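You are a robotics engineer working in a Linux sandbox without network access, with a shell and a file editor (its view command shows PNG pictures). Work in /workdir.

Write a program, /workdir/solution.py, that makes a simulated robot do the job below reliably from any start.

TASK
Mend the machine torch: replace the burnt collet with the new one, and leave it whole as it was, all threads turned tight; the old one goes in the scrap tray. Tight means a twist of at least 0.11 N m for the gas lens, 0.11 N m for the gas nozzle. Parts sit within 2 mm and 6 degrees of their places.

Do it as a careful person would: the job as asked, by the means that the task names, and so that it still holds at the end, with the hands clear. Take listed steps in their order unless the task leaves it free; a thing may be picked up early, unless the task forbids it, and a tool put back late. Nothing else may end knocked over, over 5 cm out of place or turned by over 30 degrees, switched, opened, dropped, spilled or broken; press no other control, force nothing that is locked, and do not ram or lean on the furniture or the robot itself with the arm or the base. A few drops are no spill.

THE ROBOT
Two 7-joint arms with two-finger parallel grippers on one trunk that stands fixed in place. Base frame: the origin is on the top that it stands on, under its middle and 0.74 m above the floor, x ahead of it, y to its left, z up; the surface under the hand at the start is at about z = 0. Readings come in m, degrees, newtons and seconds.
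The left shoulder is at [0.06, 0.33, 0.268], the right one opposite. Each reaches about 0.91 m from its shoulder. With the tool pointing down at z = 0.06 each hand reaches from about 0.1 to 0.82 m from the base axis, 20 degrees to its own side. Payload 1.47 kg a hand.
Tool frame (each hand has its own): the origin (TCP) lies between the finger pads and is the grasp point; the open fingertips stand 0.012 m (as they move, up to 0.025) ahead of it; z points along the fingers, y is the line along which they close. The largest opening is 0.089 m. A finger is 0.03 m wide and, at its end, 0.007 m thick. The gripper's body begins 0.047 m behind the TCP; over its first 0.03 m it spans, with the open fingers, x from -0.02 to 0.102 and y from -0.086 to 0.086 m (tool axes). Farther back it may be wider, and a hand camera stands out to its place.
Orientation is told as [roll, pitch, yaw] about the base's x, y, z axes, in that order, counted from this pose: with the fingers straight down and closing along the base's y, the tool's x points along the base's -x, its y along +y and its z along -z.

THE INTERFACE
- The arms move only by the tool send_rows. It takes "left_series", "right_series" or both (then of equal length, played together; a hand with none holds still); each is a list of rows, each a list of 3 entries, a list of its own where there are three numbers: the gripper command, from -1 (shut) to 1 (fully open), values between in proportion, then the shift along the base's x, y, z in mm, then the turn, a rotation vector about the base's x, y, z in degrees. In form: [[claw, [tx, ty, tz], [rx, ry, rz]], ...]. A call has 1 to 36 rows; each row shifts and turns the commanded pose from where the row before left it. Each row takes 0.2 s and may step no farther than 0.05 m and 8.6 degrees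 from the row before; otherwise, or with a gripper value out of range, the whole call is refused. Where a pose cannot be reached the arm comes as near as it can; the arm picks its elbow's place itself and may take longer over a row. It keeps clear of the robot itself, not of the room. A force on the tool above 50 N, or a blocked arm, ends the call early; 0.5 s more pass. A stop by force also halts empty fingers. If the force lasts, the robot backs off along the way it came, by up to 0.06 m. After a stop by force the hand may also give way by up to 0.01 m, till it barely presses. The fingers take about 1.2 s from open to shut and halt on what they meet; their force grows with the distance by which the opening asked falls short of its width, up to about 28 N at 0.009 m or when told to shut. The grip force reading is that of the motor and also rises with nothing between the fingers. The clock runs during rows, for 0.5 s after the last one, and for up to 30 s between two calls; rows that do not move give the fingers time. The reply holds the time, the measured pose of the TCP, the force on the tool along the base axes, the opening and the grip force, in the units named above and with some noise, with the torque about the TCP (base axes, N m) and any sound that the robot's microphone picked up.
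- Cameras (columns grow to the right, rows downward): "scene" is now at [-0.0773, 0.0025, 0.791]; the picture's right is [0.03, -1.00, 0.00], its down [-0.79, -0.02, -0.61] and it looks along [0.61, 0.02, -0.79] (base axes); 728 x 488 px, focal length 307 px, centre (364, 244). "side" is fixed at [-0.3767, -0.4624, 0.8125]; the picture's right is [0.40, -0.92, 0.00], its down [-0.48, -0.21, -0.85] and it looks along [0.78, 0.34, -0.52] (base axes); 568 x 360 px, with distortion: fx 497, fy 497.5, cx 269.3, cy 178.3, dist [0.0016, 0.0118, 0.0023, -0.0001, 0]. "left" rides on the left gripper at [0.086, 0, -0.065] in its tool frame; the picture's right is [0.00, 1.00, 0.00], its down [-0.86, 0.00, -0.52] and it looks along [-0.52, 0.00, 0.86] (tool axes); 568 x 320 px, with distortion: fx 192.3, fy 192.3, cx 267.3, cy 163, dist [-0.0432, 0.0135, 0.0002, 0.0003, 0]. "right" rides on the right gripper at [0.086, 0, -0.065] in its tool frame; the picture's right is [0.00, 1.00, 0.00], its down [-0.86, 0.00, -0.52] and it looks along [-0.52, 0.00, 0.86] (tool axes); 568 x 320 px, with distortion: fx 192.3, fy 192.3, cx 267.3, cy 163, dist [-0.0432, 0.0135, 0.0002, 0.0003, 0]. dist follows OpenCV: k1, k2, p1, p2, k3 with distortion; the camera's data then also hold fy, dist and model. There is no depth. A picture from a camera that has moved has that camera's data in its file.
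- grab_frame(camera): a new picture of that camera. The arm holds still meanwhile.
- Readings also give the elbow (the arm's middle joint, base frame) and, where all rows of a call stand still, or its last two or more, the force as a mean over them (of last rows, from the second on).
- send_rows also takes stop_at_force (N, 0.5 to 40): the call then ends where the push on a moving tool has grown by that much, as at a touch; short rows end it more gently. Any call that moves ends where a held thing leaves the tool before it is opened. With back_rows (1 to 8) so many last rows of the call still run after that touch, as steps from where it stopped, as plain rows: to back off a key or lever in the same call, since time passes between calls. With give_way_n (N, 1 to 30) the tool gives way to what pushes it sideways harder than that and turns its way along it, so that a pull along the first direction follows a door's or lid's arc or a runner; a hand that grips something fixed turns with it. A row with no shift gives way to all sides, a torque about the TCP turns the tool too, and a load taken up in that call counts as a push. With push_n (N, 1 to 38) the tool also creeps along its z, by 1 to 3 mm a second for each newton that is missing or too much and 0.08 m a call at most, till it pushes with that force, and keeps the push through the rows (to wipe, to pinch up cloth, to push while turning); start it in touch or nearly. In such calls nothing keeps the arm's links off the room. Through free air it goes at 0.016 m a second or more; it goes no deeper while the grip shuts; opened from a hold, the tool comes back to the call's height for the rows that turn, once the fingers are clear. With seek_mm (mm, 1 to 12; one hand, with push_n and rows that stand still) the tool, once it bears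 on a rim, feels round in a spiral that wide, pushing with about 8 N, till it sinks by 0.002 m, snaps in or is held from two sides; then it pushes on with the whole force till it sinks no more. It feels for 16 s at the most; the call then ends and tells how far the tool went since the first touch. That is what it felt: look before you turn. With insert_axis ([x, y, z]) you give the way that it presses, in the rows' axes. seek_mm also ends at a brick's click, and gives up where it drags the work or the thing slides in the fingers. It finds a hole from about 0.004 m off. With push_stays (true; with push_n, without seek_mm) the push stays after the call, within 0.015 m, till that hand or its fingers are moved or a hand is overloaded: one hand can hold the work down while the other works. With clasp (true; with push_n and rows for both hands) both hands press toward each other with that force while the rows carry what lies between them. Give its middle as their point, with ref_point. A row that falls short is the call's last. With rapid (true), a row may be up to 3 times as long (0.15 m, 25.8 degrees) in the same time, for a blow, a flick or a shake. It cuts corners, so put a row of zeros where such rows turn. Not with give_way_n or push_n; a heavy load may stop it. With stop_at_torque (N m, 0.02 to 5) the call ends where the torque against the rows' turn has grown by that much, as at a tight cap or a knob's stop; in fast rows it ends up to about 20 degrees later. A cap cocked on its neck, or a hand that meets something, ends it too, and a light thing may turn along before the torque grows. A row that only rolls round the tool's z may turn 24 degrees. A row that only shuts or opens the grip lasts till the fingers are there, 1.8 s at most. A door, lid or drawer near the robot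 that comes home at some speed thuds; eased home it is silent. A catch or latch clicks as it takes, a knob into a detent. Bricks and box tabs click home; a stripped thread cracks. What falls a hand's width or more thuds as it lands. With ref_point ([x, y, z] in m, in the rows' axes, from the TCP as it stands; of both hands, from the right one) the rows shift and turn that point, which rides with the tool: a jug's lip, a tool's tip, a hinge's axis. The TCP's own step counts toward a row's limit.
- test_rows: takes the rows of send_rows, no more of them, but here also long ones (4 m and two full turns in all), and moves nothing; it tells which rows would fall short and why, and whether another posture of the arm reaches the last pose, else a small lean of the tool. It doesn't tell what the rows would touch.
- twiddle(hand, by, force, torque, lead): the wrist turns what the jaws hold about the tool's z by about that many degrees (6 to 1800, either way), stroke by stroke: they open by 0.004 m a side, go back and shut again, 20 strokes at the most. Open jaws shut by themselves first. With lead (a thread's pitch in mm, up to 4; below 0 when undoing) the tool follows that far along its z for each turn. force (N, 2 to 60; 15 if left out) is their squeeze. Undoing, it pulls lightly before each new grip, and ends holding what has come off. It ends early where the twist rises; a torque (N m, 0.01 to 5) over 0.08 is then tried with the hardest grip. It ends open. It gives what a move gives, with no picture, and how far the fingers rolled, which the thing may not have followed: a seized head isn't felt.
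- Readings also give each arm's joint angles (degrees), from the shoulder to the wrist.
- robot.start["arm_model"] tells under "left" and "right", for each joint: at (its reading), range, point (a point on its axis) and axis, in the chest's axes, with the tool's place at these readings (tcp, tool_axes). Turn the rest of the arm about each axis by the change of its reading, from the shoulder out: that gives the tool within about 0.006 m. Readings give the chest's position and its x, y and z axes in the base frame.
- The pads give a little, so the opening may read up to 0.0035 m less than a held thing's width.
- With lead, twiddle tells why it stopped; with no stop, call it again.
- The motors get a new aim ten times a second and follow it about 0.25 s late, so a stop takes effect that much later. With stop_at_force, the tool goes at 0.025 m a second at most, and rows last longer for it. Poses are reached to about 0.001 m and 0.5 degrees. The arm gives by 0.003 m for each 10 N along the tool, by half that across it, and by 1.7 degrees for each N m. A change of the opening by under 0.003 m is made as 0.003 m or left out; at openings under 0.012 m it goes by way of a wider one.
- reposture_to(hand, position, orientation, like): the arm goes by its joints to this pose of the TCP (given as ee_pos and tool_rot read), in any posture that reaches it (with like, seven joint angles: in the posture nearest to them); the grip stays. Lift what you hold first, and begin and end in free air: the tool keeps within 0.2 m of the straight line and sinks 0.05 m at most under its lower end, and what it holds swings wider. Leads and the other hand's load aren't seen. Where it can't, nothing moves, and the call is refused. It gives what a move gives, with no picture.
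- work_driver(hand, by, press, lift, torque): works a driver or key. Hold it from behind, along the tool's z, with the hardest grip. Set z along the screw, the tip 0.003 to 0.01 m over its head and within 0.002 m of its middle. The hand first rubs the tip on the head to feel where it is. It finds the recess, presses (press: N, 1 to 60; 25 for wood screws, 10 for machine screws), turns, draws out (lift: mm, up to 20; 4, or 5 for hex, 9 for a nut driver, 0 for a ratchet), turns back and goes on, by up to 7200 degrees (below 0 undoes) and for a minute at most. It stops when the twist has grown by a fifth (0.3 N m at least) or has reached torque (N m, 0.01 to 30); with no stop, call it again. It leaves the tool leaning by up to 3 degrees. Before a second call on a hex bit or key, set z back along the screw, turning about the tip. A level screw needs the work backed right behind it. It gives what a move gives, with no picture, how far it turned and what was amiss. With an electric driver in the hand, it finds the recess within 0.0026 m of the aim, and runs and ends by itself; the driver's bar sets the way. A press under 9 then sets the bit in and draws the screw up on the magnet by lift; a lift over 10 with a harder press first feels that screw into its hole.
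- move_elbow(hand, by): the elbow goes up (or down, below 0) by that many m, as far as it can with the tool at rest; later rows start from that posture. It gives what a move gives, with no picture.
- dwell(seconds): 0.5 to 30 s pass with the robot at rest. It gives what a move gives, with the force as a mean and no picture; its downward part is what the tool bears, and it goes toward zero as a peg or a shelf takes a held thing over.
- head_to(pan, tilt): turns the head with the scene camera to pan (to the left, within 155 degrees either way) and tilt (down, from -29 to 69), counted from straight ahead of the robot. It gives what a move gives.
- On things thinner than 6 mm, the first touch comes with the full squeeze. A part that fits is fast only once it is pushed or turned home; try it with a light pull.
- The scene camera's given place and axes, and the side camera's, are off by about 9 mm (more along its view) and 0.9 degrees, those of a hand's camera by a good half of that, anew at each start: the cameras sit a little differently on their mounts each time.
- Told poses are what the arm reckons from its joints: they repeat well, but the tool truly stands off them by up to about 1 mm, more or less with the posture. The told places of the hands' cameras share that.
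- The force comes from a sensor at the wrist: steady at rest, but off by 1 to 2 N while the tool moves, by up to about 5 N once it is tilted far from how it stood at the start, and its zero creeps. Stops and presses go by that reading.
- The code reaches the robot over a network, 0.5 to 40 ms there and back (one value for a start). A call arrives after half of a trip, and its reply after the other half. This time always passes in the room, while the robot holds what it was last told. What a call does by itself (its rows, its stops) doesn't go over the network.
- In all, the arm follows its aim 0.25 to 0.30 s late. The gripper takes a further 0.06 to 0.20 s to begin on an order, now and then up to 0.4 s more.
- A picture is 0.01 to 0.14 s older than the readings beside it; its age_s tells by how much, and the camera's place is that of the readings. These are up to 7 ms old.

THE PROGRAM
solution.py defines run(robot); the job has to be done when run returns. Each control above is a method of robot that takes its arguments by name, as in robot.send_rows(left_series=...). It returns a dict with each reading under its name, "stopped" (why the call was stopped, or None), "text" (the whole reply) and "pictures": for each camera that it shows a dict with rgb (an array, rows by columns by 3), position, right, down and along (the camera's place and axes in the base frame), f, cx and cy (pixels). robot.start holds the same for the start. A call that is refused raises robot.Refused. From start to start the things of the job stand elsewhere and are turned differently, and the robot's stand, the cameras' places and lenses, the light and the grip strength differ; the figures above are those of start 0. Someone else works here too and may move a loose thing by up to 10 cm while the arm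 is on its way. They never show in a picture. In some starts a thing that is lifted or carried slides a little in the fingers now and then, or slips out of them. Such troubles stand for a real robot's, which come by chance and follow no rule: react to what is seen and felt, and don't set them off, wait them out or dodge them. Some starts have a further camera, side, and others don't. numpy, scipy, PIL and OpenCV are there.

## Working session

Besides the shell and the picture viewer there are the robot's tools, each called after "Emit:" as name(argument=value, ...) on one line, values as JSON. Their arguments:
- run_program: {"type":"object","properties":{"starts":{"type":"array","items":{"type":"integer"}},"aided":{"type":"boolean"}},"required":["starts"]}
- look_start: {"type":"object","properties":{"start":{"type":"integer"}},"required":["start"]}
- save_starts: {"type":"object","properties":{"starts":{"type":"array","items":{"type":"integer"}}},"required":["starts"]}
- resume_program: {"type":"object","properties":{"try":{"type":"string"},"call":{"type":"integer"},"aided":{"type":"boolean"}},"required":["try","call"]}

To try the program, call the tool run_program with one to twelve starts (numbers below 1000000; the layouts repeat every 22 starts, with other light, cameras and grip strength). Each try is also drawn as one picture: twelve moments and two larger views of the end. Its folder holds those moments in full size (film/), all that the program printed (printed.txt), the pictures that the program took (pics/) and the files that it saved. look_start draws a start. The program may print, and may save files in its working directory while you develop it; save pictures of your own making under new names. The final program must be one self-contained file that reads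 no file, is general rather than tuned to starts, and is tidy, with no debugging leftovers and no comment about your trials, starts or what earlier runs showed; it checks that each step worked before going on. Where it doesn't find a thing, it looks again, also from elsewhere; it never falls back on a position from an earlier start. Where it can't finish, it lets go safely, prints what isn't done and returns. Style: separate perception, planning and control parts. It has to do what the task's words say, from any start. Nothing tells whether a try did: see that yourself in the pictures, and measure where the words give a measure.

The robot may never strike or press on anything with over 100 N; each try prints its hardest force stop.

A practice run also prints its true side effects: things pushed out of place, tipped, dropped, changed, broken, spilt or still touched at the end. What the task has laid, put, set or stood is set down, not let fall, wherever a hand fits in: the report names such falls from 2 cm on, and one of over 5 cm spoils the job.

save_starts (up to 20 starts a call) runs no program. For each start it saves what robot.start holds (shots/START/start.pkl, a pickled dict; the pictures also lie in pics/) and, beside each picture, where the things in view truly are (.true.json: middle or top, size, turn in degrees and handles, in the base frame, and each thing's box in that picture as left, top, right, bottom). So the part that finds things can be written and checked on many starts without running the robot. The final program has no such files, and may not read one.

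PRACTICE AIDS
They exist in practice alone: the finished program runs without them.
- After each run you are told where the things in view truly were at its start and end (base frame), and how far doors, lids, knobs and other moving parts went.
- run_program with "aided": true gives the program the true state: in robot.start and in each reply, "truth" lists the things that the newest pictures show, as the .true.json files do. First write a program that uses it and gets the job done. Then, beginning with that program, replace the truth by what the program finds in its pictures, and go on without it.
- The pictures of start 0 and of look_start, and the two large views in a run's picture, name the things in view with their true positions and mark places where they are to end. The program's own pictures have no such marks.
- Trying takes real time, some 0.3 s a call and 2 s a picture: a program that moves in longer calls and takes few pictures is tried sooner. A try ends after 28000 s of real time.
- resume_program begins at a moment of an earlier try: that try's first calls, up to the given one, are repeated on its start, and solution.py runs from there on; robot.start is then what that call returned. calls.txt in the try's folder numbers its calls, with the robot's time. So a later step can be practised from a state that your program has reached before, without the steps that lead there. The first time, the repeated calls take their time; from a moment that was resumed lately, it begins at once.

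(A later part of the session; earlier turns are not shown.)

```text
truly, at the end (base frame, m): insulator ring middle [0.6, -0.025, 0.088], turned 0.0 degrees; new collet middle [0.587, -0.129, 0.016], turned -166.0 degrees; wire guide middle [0.669, -0.148, 0.035], turned 15.0 degrees; gas lens middle [0.6, -0.025, 0.112], turned 0.0 degrees; gas nozzle middle [0.502, -0.145, 0.05], turned 6.0 degrees; scrap top [0.39, 0.1, 0.004], turned 0.0 degrees; slotted block middle [0.4, -0.175, 0.014], turned 9.0 degrees; spares holder middle [0.41, -0.02, 0.015], turned 0.0 degrees; scrap tray middle [0.39, 0.1, 0.013], turned 0.0 degrees; leaflet middle [0.7, 0.193, 0.133], turned -2.0 degrees
ollow 2 t 102.5 p [0.6012, -0.0256, 0.1318] r [0.0, -0.3, 99.2] F [0.1, -0.3, -0.2] Tz 0.0 w 0.05 j [20, 34, 11, 85, -7, 60, 114] 
      r unscrew/rewind/shut_on 1 t 103.9 p [0.6007, -0.0259, 0.1317] r [0.2, -0.2, 99.2] F [-2.3, -0.9, 0.7] Tz -0.01 w 0.0353 j [20, 34, 11, 85, -7, 60, 114] 
      r pick/unscrew/roll 16 t 107.7 p [0.6003, -0.0251, 0.1329] r [0.2, 0.0, -40.3] F [-2.2, 1.8, 0.1] Tz 0.0 w 0.0353 j [-6, 45, 51, 83, -37, 68, -89] 
      r unscrew/rewind/open 1 t 108.9 p [0.6011, -0.0253, 0.1328] r [0.2, 0.0, -40.8] F [-0.1, -0.4, -0.4] Tz 0.01 w 0.0504 j [-6, 46, 51, 83, -37, 68, -89] 
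      r unscrew/rewind/roll 11 t 111.7 p [0.6014, -0.0251, 0.1334] r [0.0, -0.2, 99.4] F [0.1, -0.1, -0.2] Tz 0.0 w 0.0504 j [19, 34, 12, 85, -7, 60, 114] 
      r rewind/move/follow 2 t 112.7 p [0.6014, -0.0252, 0.1333] r [0.0, -0.2, 99.5] F [0.1, -0.1, -0.1] Tz 0.0 w 0.0504 j [19, 34, 12, 85, -7, 60, 114] 
      r unscrew/rewind/shut_on 1 t 114.1 p [0.6007, -0.0254, 0.1334] r [0.1, -0.2, 99.5] F [-2.5, -1.0, 0.9] Tz 0.01 w 0.0357 j [19, 34, 12, 85, -7, 61, 114] 
      r pick/unscrew/roll 16 t 117.9 p [0.6007, -0.0255, 0.1342] r [0.2, 0.0, -40.8] F [-0.2, 0.4, -0.9] Tz 0.01 w 0.0357 j [-6, 45, 50, 83, -36, 68, -89] 
      r unscrew/feel/follow 4 t 119.3 p [0.6008, -0.0257, 0.1392] r [0.2, -0.1, -40.9] F [0.1, -0.1, -1.0] Tz 0.0 w 0.0357 j [-6, 45, 50, 83, -36, 68, -89] 
   v014 held gas nozzle off(mm,tool) [ 0.9 -0.9  2.7] tilt 0 yaw 130.0 z [0.101, 0.155]
      r pick/feel/follow 13 t 122.5 p [0.6005, -0.0251, 0.1964] r [0.2, -0.1, -40.9] F [-0.2, -0.2, -0.9] Tz 0.0 w 0.0357 j [-6, 42, 54, 78, -34, 76, -90] 
      r put/travel/follow 23 t 127.8 p [0.5011, -0.1444, 0.0577] r [0.2, -0.5, -149.7] F [0.2, 0.0, -0.6] Tz 0.01 w 0.0357 j [-15, 22, 39, 125, -22, 40, 8] 
   v015 held gas nozzle off(mm,tool) [-0.4 -0.2  3.2] tilt 0 yaw 21.0 z [0.019, 0.074]
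   SLID [-0.0004  0.      0.0032] {'name': 'gas nozzle', 'centre': [0.5, -0.145, 0.046], 'size': [0.036, 0.036, 0.054], 'yaw': 21.0, 'tilt': 0, 'foot_top_z': [0.019, 0.074]}
      r put/travel/follow 7 t 129.8 p [0.5027, -0.1445, 0.0614] r [0.2, -0.4, -165.1] F [0.0, 0.0, -0.8] Tz 0.0 w 0.0357 j [-13, 21, 36, 124, -19, 40, 21] 
Trying again, since the arm has fallen short.
Stopped, since holding. Not done: unscrew the gas nozzle; unscrew the gas lens; pull the electrode out; put the burnt collet in the scrap tray; fit the new collet; fit the electrode; screw the gas lens on; screw the gas nozzle on; fit the wire guide.

start 240: the program ran to its end; ended at 266 s after 154 calls; force stops 0; side effects: none; picture: runs/018_start240/film.png
truly, at the start (base frame, m): insulator ring middle [0.65, -0.025, 0.088], turned 0.0 degrees; new collet middle [0.564, 0.025, 0.016], turned -105.0 degrees; wire guide middle [0.684, -0.025, 0.12], turned 0.0 degrees; gas nozzle middle [0.65, -0.025, 0.118], turned 0.0 degrees; scrap top [0.44, 0.1, 0.004], turned 0.0 degrees; scrap tray middle [0.44, 0.1, 0.013], turned 0.0 degrees; spares holder middle [0.46, -0.02, 0.015], turned 0.0 degrees; slotted block middle [0.45, -0.175, 0.014], turned 9.0 degrees
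truly, at the end (base frame, m): insulator ring middle [0.65, -0.025, 0.088], turned 0.0 degrees; new collet middle [0.564, 0.025, 0.016], turned -105.0 degrees; pointed tungsten electrode middle [0.509, -0.02, 0.04], turned 14.0 degrees; wire guide middle [0.637, -0.15, 0.035], turned 15.0 degrees; gas lens middle [0.551, 0.094, 0.013], turned -55.0 degrees; gas nozzle middle [0.55, -0.146, 0.027], turned 8.0 degrees; burnt collet middle [0.65, -0.026, 0.102], turned 0.0 degrees; scrap top [0.44, 0.1, 0.004], turned 0.0 degrees; spares holder middle [0.457, -0.021, 0.015], turned 0.0 degrees; scrap tray middle [0.44, 0.1, 0.013], turned 0.0 degrees; slotted block middle [0.45, -0.175, 0.014], turned 9.0 degrees; leaflet middle [0.751, 0.291, 0.133], turned 10.0 degrees
52] r [0.1, 0.3, -149.5] F [0.1, 0.0, 0.2] Tz 0.01 w 0.0239 j [11, 24, 25, 109, -13, 49, 13] 
   v029 locate electrode ([0.509, -0.02, 0.04], 14.0, 3, [0.006, 0.073])
Done: pull the electrode out.
      r transfer/pick/open 1 t 252.6 p [0.5081, -0.0212, 0.1051] r [0.1, 0.3, -149.5] F [0.2, -0.1, -0.4] Tz -0.01 w 0.0329 j [11, 24, 25, 109, -13, 49, 13] 
      r pick/travel/follow 10 t 255.2 p [0.6491, -0.0265, 0.1496] r [0.0, -0.5, -149.3] F [-0.2, 0.2, 0.2] Tz 0.0 w 0.0329 j [14, 45, 21, 66, -15, 71, 4] 
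Trying again, since the arm has fallen short.
      r transfer/recover/open 1 t 256.3 p [0.6494, -0.0261, 0.1503] r [0.0, -0.5, -149.3] F [-0.4, 0.1, 0.0] Tz 0.0 w 0.0527 j [14, 45, 21, 65, -15, 71, 4] 
      r recover/move/follow 4 t 257.7 p [0.6498, -0.0262, 0.2211] r [0.0, -0.4, -149.3] F [0.1, 0.0, 0.6] Tz 0.0 w 0.0527 j [16, 44, 21, 55, -14, 82, 3] 
   search True {'name': 'burnt collet', 'centre': [0.65, -0.026, 0.102], 'size': [0.013, 0.013, 0.031], 'yaw': 0.0, 'tilt': 0, 'foot_top_z': [0.086, 0.117]}
      r transfer/pick/open 1 t 258.9 p [0.6496, -0.0262, 0.2205] r [0.0, -0.5, -149.2] F [0.0, 0.1, 0.2] Tz 0.0 w 0.0329 j [16, 44, 21, 55, -14, 82, 3] 
      r pick/travel/follow 7 t 260.8 p [0.6493, -0.0263, 0.15] r [0.0, -0.5, -149.3] F [0.5, 0.0, 0.2] Tz 0.0 w 0.0329 j [14, 45, 20, 65, -15, 71, 4] 
   v032 locate burnt collet ([0.65, -0.026, 0.102], 0.0, 0, [0.086, 0.117])
      r pick/move/follow 2 t 261.8 p [0.6496, -0.0261, 0.1443] r [0.0, -0.5, -149.3] F [-0.1, 0.4, 0.0] Tz -0.01 w 0.0329 j [14, 45, 20, 66, -15, 70, 4] 
      r pick/feel/follow 4 t 263.1 p [0.6494, -0.0259, 0.13] r [0.0, -0.5, -149.3] F [0.2, 0.1, 0.4] Tz 0.01 w 0.0329 j [14, 46, 20, 67, -15, 68, 4] 
      r transfer/pick/shut_on 1 t 264.5 p [0.6486, -0.0249, 0.1297] r [-0.1, -0.5, -149.2] F [-1.7, 2.4, 0.1] Tz 0.25 w 0.0155 j [14, 46, 20, 67, -15, 68, 4] 
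   v033 held burnt collet off(mm,tool) [-0.3  1.7 -0.3] tilt 0 yaw 0.0 z [0.086, 0.117]
      r pick/feel/follow 7 t 265.6 p [0.6486, -0.0249, 0.1297] r [-0.1, -0.5, -149.2] F [-0.6, 1.3, 0.1] Tz -0.15 w 0.0155 j [14, 46, 20, 67, -15, 68, 4] stopped in row 3 (right hand): the force on the tool changed by as much as was asked; the commanded pose now lies on the row's line, as far along as the tool got
Trying again, since the burnt collet has stuck.
Stopped, since holding. Not done: put the burnt collet in the scrap tray; fit the new collet; fit the electrode; screw the gas lens on; screw the gas nozzle on; fit the wire guide.

start 234: the program ran to its end; ended at 575 s after 336 calls; force stops 0; side effects: none; picture: runs/018_start234/film.png
truly, at the start (base frame, m): insulator ring middle [0.225, -0.1, 0.088], turned -90.0 degrees; new collet middle [0.327, -0.181, 0.016], turned 80.0 degrees; wire guide middle [0.225, -0.134, 0.12], turned -90.0 degrees; gas nozzle middle [0.225, -0.1, 0.118], turned -90.0 degrees; scrap top [0.35, 0.11, 0.004], turned -90.0 degrees; leaflet middle [0.553, -0.033, 0.133], turned -81.0 degrees; scrap tray middle [0.35, 0.11, 0.013], turned -90.0 degrees; spares holder middle [0.23, 0.09, 0.015], turned -90.0 degrees; slotted block middle [0.075, 0.1, 0.014], turned -81.0 degrees
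truly, at the end (base frame, m): insulator ring middle [0.225, -0.1, 0.088], turned -90.0 degrees; new collet middle [0.226, -0.1, 0.102], turned 91.0 degrees; wire guide middle [0.225, -0.134, 0.12], turned -89.0 degrees; gas nozzle middle [0.225, -0.1, 0.118], turned -92.0 degrees; burnt collet middle [0.352, 0.109, 0.02], turned -98.0 degrees; scrap top [0.35, 0.11, 0.004], turned -90.0 degrees
71] r [-0.1, -0.3, -134.3] F [-0.1, 0.4, 0.3] Tz 0.01 w 0.0563 j [19, -8, 20, 147, 4, 40, -10] 
   v056 locate wire guide ([0.354, -0.09, 0.035], -135.0, 0, [0.0, 0.07])
      r pick/move/follow 2 t 536.8 p [0.3438, -0.0995, 0.1011] r [0.0, -0.3, -134.3] F [-0.3, 0.2, 0.3] Tz 0.0 w 0.0563 j [19, -7, 20, 148, 4, 39, -9] 
      r pick/feel/follow 15 t 540.4 p [0.3441, -0.0993, 0.0343] r [0.0, -0.3, -134.3] F [0.0, 0.7, 0.4] Tz 0.01 w 0.0563 j [18, 4, 20, 150, -3, 26, -4] 
      r transfer/pick/shut_on 1 t 541.7 p [0.3443, -0.0994, 0.0347] r [-0.2, -0.2, -134.3] F [-0.1, -0.1, 0.3] Tz 0.01 w 0.036 j [18, 4, 20, 150, -3, 26, -4] 
   v057 held wire guide off(mm,tool) [1.3 0.4 0.4] tilt 0 yaw -135.0 z [0.0, 0.07]
      r pick/feel/follow 4 t 543.1 p [0.3441, -0.0995, 0.0496] r [-0.2, -0.2, -134.3] F [-0.4, 0.4, -0.7] Tz 0.0 w 0.036 j [18, 1, 20, 150, 0, 28, -6] 
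      r put/travel/follow 17 t 547.2 p [0.2242, -0.1482, 0.1477] r [0.1, -0.3, -88.6] F [-0.3, 0.4, -0.1] Tz 0.01 w 0.036 j [35, -43, 13, 165, 10, 57, -51] 
   v058 held wire guide off(mm,tool) [ 0.6 -0.   0.4] tilt 0 yaw -89.0 z [0.113, 0.183]
      r insert/move/follow 2 t 548.2 p [0.2241, -0.1485, 0.1408] r [0.1, -0.3, -88.7] F [0.0, 0.5, -0.7] Tz 0.01 w 0.036 j [35, -42, 13, 166, 10, 55, -51] 
      r insert/feel/follow 8 t 549.5 p [0.2247, -0.1477, 0.1327] r [0.1, -0.3, -88.7] F [0.0, 0.1, -0.5] Tz 0.0 w 0.036 j [35, -41, 13, 167, 10, 53, -51] stopped in row 4 (right hand): the force on the tool changed by as much as was asked; the commanded pose now lies on the row's line, as far along as the tool got
      r put/insert/seek 2 t 567.7 p [0.2239, -0.148, 0.1201] r [1.0, -0.2, -89.1] F [10.9, 1.8, 1.9] Tz -0.01 w 0.036 j [36, -40, 14, 169, 10, 50, -50] the right tool went since the first touch: [-0.0011, -0.0001, 0.0003]
   short [-0.0011 -0.0004  0.0008]
   v059 held wire guide off(mm,tool) [ 0.4 -0.5  0.8] tilt 1 yaw -90.0 z [0.085, 0.155]
      r transfer/put/open 1 t 569.3 p [0.224, -0.148, 0.1201] r [1.1, -0.2, -89.1] F [-0.2, 0.2, 0.1] Tz 0.01 w 0.0557 j [36, -40, 14, 169, 10, 49, -50] 
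      r put/move/follow 4 t 570.7 p [0.2191, -0.1503, 0.1882] r [0.4, -0.7, -89.1] F [-0.5, 0.2, 0.1] Tz 0.01 w 0.0557 j [36, -48, 11, 161, 8, 66, -50] 
   v060 locate wire guide ([0.225, -0.134, 0.12], -89.0, 0, [0.085, 0.155])
Done: fit the wire guide.
      r mend/travel/follow 19 t 575.1 p [0.1998, -0.6289, 0.4183] r [0.1, 0.0, -155.1] F [-0.1, 0.6, 0.1] Tz 0.01 w 0.0557 j [6, -42, -41, 108, -27, 104, -58]
```

```bash
cd /workdir; ls; ls runs | tail -20; wc -l src/*.py dev/*.py
```

```text
dev
pics
runs
shots
solution.py
src
start0
011_start0
012_start0
013_start0
014_start0
015_start1
015_start5
016_start5
017_start5
018_start223
018_start225
018_start226
018_start229
018_start231
018_start233
018_start234
018_start235
018_start236
018_start237
018_start239
018_start240
   25 src/a_head.py
   84 src/b_shapes.py
   70 src/c_things.py
  114 src/d_view.py
  123 src/e_fit.py
  203 src/g_plan.py
  126 src/h_arm.py
  246 src/i_job.py
   67 dev/aided.py
   22 dev/base.py
   37 dev/cam.py
   27 dev/dry.py
   11 dev/e1.py
   12 dev/e10.py
    6 dev/e11.py
   13 dev/e12.py
   17 dev/e13.py
   18 dev/e14.py
   19 dev/e2.py
   32 dev/e3.py
   23 dev/e4.py
    7 dev/e5.py
   19 dev/e6.py
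   12 dev/e7.py
   17 dev/e8.py
   21 dev/e9.py
   13 dev/kin.py
   61 dev/lib.py
   21 dev/mont.py
   15 dev/truths.py
 1481 total
```

```bash
cd /workdir; cat src/a_head.py src/b_shapes.py src/c_things.py src/d_view.py src/e_fit.py
```

```text
"""Replace the burnt collet of a machine torch.

The torch is taken apart from the top (wire guide, gas nozzle, gas lens, electrode,
collet) and built up again in the order of its leaflet. The file has five parts:
the shapes of things, perception, planning, control, and the job itself.
Lengths are in metres and angles in degrees.
"""
from dataclasses import dataclass, replace
from functools import cached_property

import cv2
import numpy as np
from scipy.optimize import least_squares
from scipy.spatial import ConvexHull
from scipy.spatial.transform import Rotation


class Trouble(Exception):
    """A step has failed, and trying it again has not helped."""


class Setback(Exception):
    """A step has failed, but may work from its beginning again."""


# ----------------------------------------------------------------------------
# Shapes
# ----------------------------------------------------------------------------

UP = np.array([0.0, 0.0, 1.0])


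def turn(axis, degrees):
    """The rotation matrix of a turn about the x, y or z axis."""
    c, s = np.cos(np.radians(degrees)), np.sin(np.radians(degrees))
    i, j = {"x": (1, 2), "y": (2, 0), "z": (0, 1)}[axis]
    matrix = np.eye(3)
    matrix[i, i], matrix[i, j], matrix[j, i], matrix[j, j] = c, -s, s, c
    return matrix


def wrap(degrees):
    return (degrees + 180.0) % 360.0 - 180.0


def heading(vector):
    return float(np.degrees(np.arctan2(vector[1], vector[0])))


def apart(a, b):
    """The level distance between two points."""
    return float(np.hypot(a[0] - b[0], a[1] - b[1]))


class Pose:
    """A place and three axes. Calling it carries points out of its frame."""

    def __init__(self, place=(0.0, 0.0, 0.0), axes=None):
        self.place = np.array(place, float)
        self.axes = np.eye(3) if axes is None else np.array(axes, float)

    @classmethod
    def level(cls, x, y, z=0.0, yaw=0.0):
        return cls((x, y, z), turn("z", yaw))

    def __call__(self, points):
        return np.asarray(points, float) @ self.axes.T + self.place

    def __mul__(self, other):
        return Pose(self(other.place), self.axes @ other.axes)

    def inverse(self):
        return Pose(-self.place @ self.axes, self.axes.T)

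    def shifted(self, shift):
        return Pose(self.place + shift, self.axes)

    def raised(self, height):
        return self.shifted(height * UP)

    @property
    def yaw(self):
        return heading(self.axes[:, 0])


def block(xs, ys, zs):
    """The corners of a box. Every shape is a list of such convex pieces."""
    return np.array([(x, y, z) for x in xs for y in ys for z in zs], float)


def lathed(*profile, sides=32):
    """A convex piece of revolution about z, from its (radius, height) pairs."""
    angles = np.arange(sides) * 2 * np.pi / sides
    ring = np.column_stack([np.cos(angles), np.sin(angles)])
    return np.vstack([np.column_stack([r * ring, np.full(sides, z)]) for r, z in profile])


def rod(start, end, radius):
    """A round bar between two points of the x-z plane."""
    (x0, z0), (x1, z1) = start, end
    length = np.hypot(x1 - x0, z1 - z0)
    lean = np.degrees(np.arctan2(x1 - x0, z1 - z0))
    return Pose((x0, 0, z0), turn("y", lean))(lathed((radius, 0), (radius, length), sides=12))


def placed(shape, pose):
    return [pose(piece) for piece in shape]


@dataclass(frozen=True, eq=False)
class Thing:
    """A thing in its own frame: the origin in the middle of its foot, z up."""
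    name: str
    colour: str
    coloured: list
    other: tuple = ()

    @property
    def shape(self):
        return [*self.coloured, *self.other]

    @property
    def middle(self):
        points = np.vstack(self.coloured)
        return (points.min(0) + points.max(0)) / 2

    @cached_property
    def faces(self):
        return [np.unique(ConvexHull(piece).equations.round(6), axis=0) for piece in self.shape]

    def distance(self, points):
        """How far each point of its own frame lies outside it, never overstated."""
        return np.min([(points @ faces[:, :3].T + faces[:, 3]).max(1) for faces in self.faces], axis=0)


@dataclass(frozen=True, eq=False)
class Part(Thing):
    """A thing that belongs on the torch."""
    seat: tuple = ()        # its origin in the torch's frame
    width: float = 0.0      # between the fingers
    pinch: float = 0.0      # the fingertips' height over its foot in an upright grasp
    entry: float = 0.0      # how far over its seat it is free to move sideways
    thread: float = 0.0     # the length of its thread
    round: bool = True


THREAD_PITCH = 0.0015
COLLET = [lathed((0.0031, 0), (0.0043, 0.0012), (0.0043, 0.021)), lathed((0.0064, 0.021), (0.0064, 0.031))]
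GUIDE = Part("wire guide", "blue",
             [block((-0.012, 0.012), (-0.018, 0.018), (0, 0.026)),
              block((-0.0044, 0.0059), (-0.005, 0.005), (0.026, 0.056))],
             (rod((0.013, 0.0445), (-0.0235, 0.061), 0.003), rod((-0.0235, 0.061), (-0.0385, 0.068), 0.002)),
             seat=(0.047, 0, 0.085), width=0.036, pinch=0.010, entry=0.017, round=False)
NOZZLE = Part("gas nozzle", "pink", [lathed((0.018, 0), (0.018, 0.0374), (0.0105, 0.054))],
              seat=(0, 0, 0.091), width=0.036, pinch=0.011, entry=0.062, thread=0.0045)
LENS = Part("gas lens", "brass", [lathed((0.011, 0), (0.011, 0.026))],
            seat=(0, 0, 0.099), width=0.022, pinch=0.006, entry=0.054, thread=0.0045)
ELECTRODE = Part("electrode", "dark", [lathed((0.002, 0), (0.002, 0.060), (0.0003, 0.067), sides=12)],
                 seat=(0, 0, 0.085), width=0.004, pinch=0.040, entry=0.032)
OLD_COLLET = Part("burnt collet", "dark", COLLET, seat=(0, 0, 0.086), width=0.0127, pinch=0.0225, entry=0.020)
NEW_COLLET = Part("new collet", "copper", COLLET, seat=(0, 0, 0.086), width=0.0127, pinch=0.0225, entry=0.020)

# The torch without its loose parts, on its plate; x points to the wire guide's bracket.
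TORCH = Thing("torch", "blue",
              [np.vstack([block((-0.060, 0.070), (-0.045, 0.045), (0, 0.0104)),
                          block((-0.0584, 0.0684), (-0.0434, 0.0434), (0.012,))])],
              (lathed((0.028, 0.012), (0.028, 0.036)), lathed((0.019, 0.036), (0.019, 0.091)),
               lathed((0.014, 0.091), (0.014, 0.098)), lathed((0.008, 0.098), (0.008, 0.106)),
               block((0.015, 0.060), (-0.013, 0.013), (0.068, 0.078)),
               block((0.034, 0.060), (-0.019, 0.019), (0.078, 0.085))))
HOLDER = Thing("spares holder", "white", [block((-0.075, 0.075), (-0.025, 0.025), (0, 0.030))])
TRAY = Thing("scrap tray", "red", [block((-0.060, 0.060), (-0.045, 0.045), (0, 0.025))])
SLOTTED_BLOCK = Thing("slotted block", "red", [block((-0.028, 0.028), (-0.020, 0.020), (0, 0.026))])
LEAFLET = Thing("leaflet", "white",
                [np.vstack([block((-0.21, 0.21), (-0.096, -0.093), (0,)), block((-0.21, 0.21), (0.09, 0.093), (0.265,))])],
                (block((-0.21, 0.21), (-0.093, 0.096), (0, 0.003)),))
HEAD_POST = Thing("head post", "dark", [lathed((0.065, 0), (0.065, 0.02), sides=12),
                                        lathed((0.035, 0), (0.035, 0.8), sides=12)])
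ARM_FOOT = Thing("arm's foot", "white", [lathed((0.07, 0), (0.07, 0.2), sides=12)])
# ----------------------------------------------------------------------------
# Perception
# ----------------------------------------------------------------------------

# For each colour: its hue, the tolerance of the hue and the least saturation.
HUES = {"pink": (340, 14, 0.17), "red": (2, 11, 0.4), "copper": (23, 11, 0.3),
        "brass": (42, 11, 0.3), "blue": (216, 22, 0.3)}


def balanced(rgb):
    """The picture scaled so that the grey bench, which fills most of it, is (1, 1, 1)."""
    image = np.asarray(rgb, np.float32)
    pixels = image[::3, ::3].reshape(-1, 3) + 1.0
    pixels = pixels[pixels.mean(1) > 0.5 * np.median(pixels.mean(1))]
    tint = pixels / pixels.mean(1, keepdims=True)
    grey = pixels[np.abs(tint - 1).max(1) < 0.2]
    return image / np.median(grey if len(grey) > 100 else pixels, axis=0)


class View:
    """A picture with its camera. `mount` is the camera's shift and turn from where it is told."""

    def __init__(self, picture, mount=None, own=()):
        self.image = balanced(picture["rgb"])
        axes = np.column_stack([picture["right"], picture["down"], picture["along"]])
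        self.told = Pose(picture["position"], Rotation.from_matrix(axes).as_matrix())
        self.focal = np.array([picture["f"], picture.get("fy", picture["f"])])
        self.centre = np.array([picture["cx"], picture["cy"]])
        self.distortion = np.array(picture.get("dist", np.zeros(5)), float)
        self.own = list(own)
        self.masks = {}
        self.remount(np.zeros(6) if mount is None else mount)

    def remount(self, mount):
        self.camera = self.told * Pose(mount[:3], Rotation.from_rotvec(mount[3:]).as_matrix())

    def depth(self, points):
        return (np.asarray(points) - self.camera.place) @ self.camera.axes[:, 2]

    def project(self, points):
        local = (np.atleast_2d(points) - self.camera.place) @ self.camera.axes
        flat = np.clip(local[:, :2] / np.maximum(local[:, 2:], 1e-3), -3, 3)
        x, y = flat.T
        k1, k2, p1, p2, k3 = self.distortion
        r2 = x * x + y * y
        swell = 1 + r2 * (k1 + r2 * (k2 + r2 * k3))
        bent = np.column_stack([x * swell + 2 * p1 * x * y + p2 * (r2 + 2 * x * x),
                                y * swell + 2 * p2 * x * y + p1 * (r2 + 2 * y * y)])
        return bent * self.focal + self.centre

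    def lift(self, pixels, height):
        """Where the rays of these pixels meet the level plane at this height."""
        bent = (np.reshape(pixels, (-1, 1, 2)) - self.centre) / self.focal
        flat = cv2.undistortPoints(bent, np.eye(3), self.distortion).reshape(-1, 2)
        rays = np.column_stack([flat, np.ones(len(flat))]) @ self.camera.axes.T
        reach = (height - self.camera.place[2]) / np.minimum(rays[:, 2:], -1e-3)
        return self.camera.place + rays * reach

    def covers(self, pixels, margin=0):
        rows, columns = self.image.shape[:2]
        return np.all((pixels >= margin) & (pixels <= np.array([columns, rows]) - 1 - margin), axis=-1)

    def mask(self, colour):
        """How much each pixel, from 0 to 1, is of this colour."""
        if colour not in self.masks:
            smooth = cv2.GaussianBlur(self.image, (0, 0), 0.6)
            hue, saturation, value = cv2.split(cv2.cvtColor(smooth, cv2.COLOR_RGB2HSV))
            if colour == "white":
                score = np.minimum((smooth.min(2) - 1.25) / 0.15, (0.25 - saturation) / 0.1)
            elif colour == "dark":
                score = np.minimum((0.62 - value) / 0.2, (0.14 - saturation * value) / 0.06)
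            else:
                middle, tolerance, least = HUES[colour]
                score = np.minimum.reduce([(tolerance - np.abs(wrap(hue - middle))) / 5,
                                           (saturation - least) / 0.15,
                                           (saturation * value - 0.09) / 0.06])
            self.masks[colour] = np.clip(score + 0.5, 0, 1).astype(np.float32)
        return self.masks[colour]

    def stencil(self, pieces, window=None):
        """The part of each pixel that these pieces cover, within (left, top, right, bottom)."""
        left, top, right, bottom = window or (0, 0, self.image.shape[1], self.image.shape[0])
        fine = 3 if (right - left) * (bottom - top) < 10000 else 1
        sheet = np.zeros(((bottom - top) * fine, (right - left) * fine), np.uint8)
        for piece in pieces:
            piece = piece[self.depth(piece) > 0.01]
            if len(piece) > 2:
                pixels = (self.project(piece) - (left, top) + 0.5) * fine - 0.5
                corners = np.round(np.clip(pixels, -2e4, 2e4) * 16).astype(np.int32)
                cv2.fillConvexPoly(sheet, cv2.convexHull(corners), 255, shift=4)
        return cv2.resize(sheet, (right - left, bottom - top), interpolation=cv2.INTER_AREA) / np.float32(255)

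    def window(self, pieces, margin):
        """The picture's rectangle round these pieces, or None if they are out of it."""
        points = np.vstack(pieces)
        if self.depth(points).min() < 0.02:
            return None
        pixels = self.project(points)
        low = np.maximum(np.floor(pixels.min(0) - margin), 0).astype(int)
        high = np.minimum(np.ceil(pixels.max(0) + margin), self.image.shape[1::-1]).astype(int)
        return (*low, *high) if np.all(high - low > 2) else None


def sample(image, pixels):
    """The image's values at a two-dimensional array of pixel positions."""
    pixels = pixels.astype(np.float32)
    return cv2.remap(image, pixels[..., 0], pixels[..., 1], cv2.INTER_CUBIC, borderMode=cv2.BORDER_REPLICATE)


def crop(image, window):
    left, top, right, bottom = window
    return image[top:bottom, left:right]


def within(pixels, hull, margin):
    """Which pixels lie in this convex polygon, grown by the margin."""
    edges = np.roll(hull, -1, 0) - hull
    normals = np.column_stack([edges[:, 1], -edges[:, 0]])
    normals /= np.linalg.norm(normals, axis=1, keepdims=True) + 1e-9
    return np.all(pixels @ normals.T - (hull * normals).sum(1) < margin, axis=1)


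def hull_of(view, piece):
    pixels = view.project(piece)
    order = cv2.convexHull(pixels.astype(np.float32), returnPoints=False)[:, 0]
    return order, pixels[order]


def outline(view, shape, pose, hiders):
    """Points on the shape's visible outline, in its own frame, and their normals in the picture."""
    pieces = placed(shape, pose)
    if view.window(pieces, 0) is None:
        return np.zeros((0, 3)), np.zeros((0, 2))
    hulls = [hull_of(view, piece) for piece in pieces]
    covers = [hull_of(view, piece)[1] for piece in hiders if view.depth(piece).min() > 0.01]
    points, normals = [], []
    for piece, (order, hull) in zip(shape, hulls):
        edges = np.roll(hull, -1, 0) - hull
        lengths = np.linalg.norm(edges, axis=1) + 1e-9
        ends = np.cumsum(lengths)
        stations = np.arange(0.5, ends[-1], max(1.0, ends[-1] / 160))
        k = np.searchsorted(ends, stations)
        share = (1 - (ends[k] - stations) / lengths[k])[:, None]
        spots = piece[order[k]] * (1 - share) + piece[np.roll(order, -1)[k]] * share
        pixels = view.project(pose(spots))
        shown = view.covers(pixels, 4)
        for _, other in hulls:
            if other is not hull:
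                shown &= ~within(pixels, other, 1.0)
        for cover in covers:
            shown &= ~within(pixels, cover, 2.0)
        points.append(spots[shown])
        normals.append((np.column_stack([edges[k, 1], -edges[k, 0]]) / lengths[k, None])[shown])
    return np.vstack(points), np.vstack(normals)


def edge_offsets(view, colour, pixels, normals, reach):
    """How far along each normal the colour's edge lies, and whether there is one."""
    steps = np.arange(-reach - 2.0, reach + 2.01, 0.25)
    lines = pixels[:, None] + steps[:, None] * normals[:, None]
    strength = sample(view.mask(colour), lines)
    if reach > 2:
        profile, least = strength, 0.3
    else:
        colours = sample(view.image, lines)
        contrast = colours[:, np.abs(steps + 2) < 1].mean(1) - colours[:, np.abs(steps - 2) < 1].mean(1)
        contrast /= np.linalg.norm(contrast, axis=1, keepdims=True) + 1e-6
        profile, least = (colours * contrast[:, None]).sum(2), 0.08
    fall = profile[:, :-6] - profile[:, 6:]
    middles = steps[3:-3]
    best = np.argmax(fall * (np.abs(middles) <= reach) * (1 - 0.4 * (middles / reach) ** 2), axis=1)
    best = np.clip(best, 1, len(middles) - 2)
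    rows = np.arange(len(best))
    before, peak, after = fall[rows, best - 1], fall[rows, best], fall[rows, best + 1]
    nudge = np.clip(0.5 * (before - after) / np.minimum(before - 2 * peak + after, -1e-6), -1, 1)
    inside = strength[rows, np.maximum(best - 4, 0)]
    return middles[best] + 0.25 * nudge, (peak > least) & (inside > 0.3)


@dataclass
class Target:
    """Something to be fitted: `pose` makes its pose from the fit's unknowns."""
    shape: list
    colour: str
    pose: object
    hiders: object = lambda unknowns: []


def fit_outlines(views, targets, start, spread, reaches=(4, 3, 1.5, 1.5), mount=None):
    """The unknowns that lay the targets' outlines on the edges in the views.

    `spread` is how far each may stray from `start`; `mount` makes the cameras' mount
    from them. Also returns the share of the outlines that found their edge.
    """
    start, spread = np.array(start, float), np.array(spread, float)
    state = np.zeros(len(start) + len(targets))

    def unknowns(state):
        values = start + spread * state[:len(start)]
        if mount:
            for view in views:
                view.remount(mount(values))
        return values

    def misses(state, matches):
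        values = unknowns(state)
        poses = [target.pose(values) for target in targets]
        gaps = [((view.project(poses[k](points)) - edges) * normals).sum(1) + 0.5 * state[len(start) + k]
                for view, k, points, normals, edges in matches]
        return np.concatenate(gaps)

    share = 0.0
    for reach in reaches:
        values, matches, total = unknowns(state), [], 0
        for view in views:
            for k, target in enumerate(targets):
                pose = target.pose(values)
                points, normals = outline(view, target.shape, pose, target.hiders(values) + view.own)
                if len(points):
                    pixels = view.project(pose(points))
                    offsets, found = edge_offsets(view, target.colour, pixels, normals, reach)
                    edges = pixels + offsets[:, None] * normals
                    matches.append((view, k, points[found], normals[found], edges[found]))
                    total += len(points)
        if sum(len(match[2]) for match in matches) < 10:
            return values, 0.0
        scale = 0.2 * reach

        def cost(state):
            gaps = misses(state, matches) / scale
            return np.concatenate([np.sign(gaps) * np.sqrt(np.log1p(gaps ** 2)), state])

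        state = least_squares(cost, state, method="lm", max_nfev=12 * (len(state) + 1)).x
        share = np.count_nonzero(np.abs(misses(state, matches)) < 0.7) / total
    return unknowns(state), share
```

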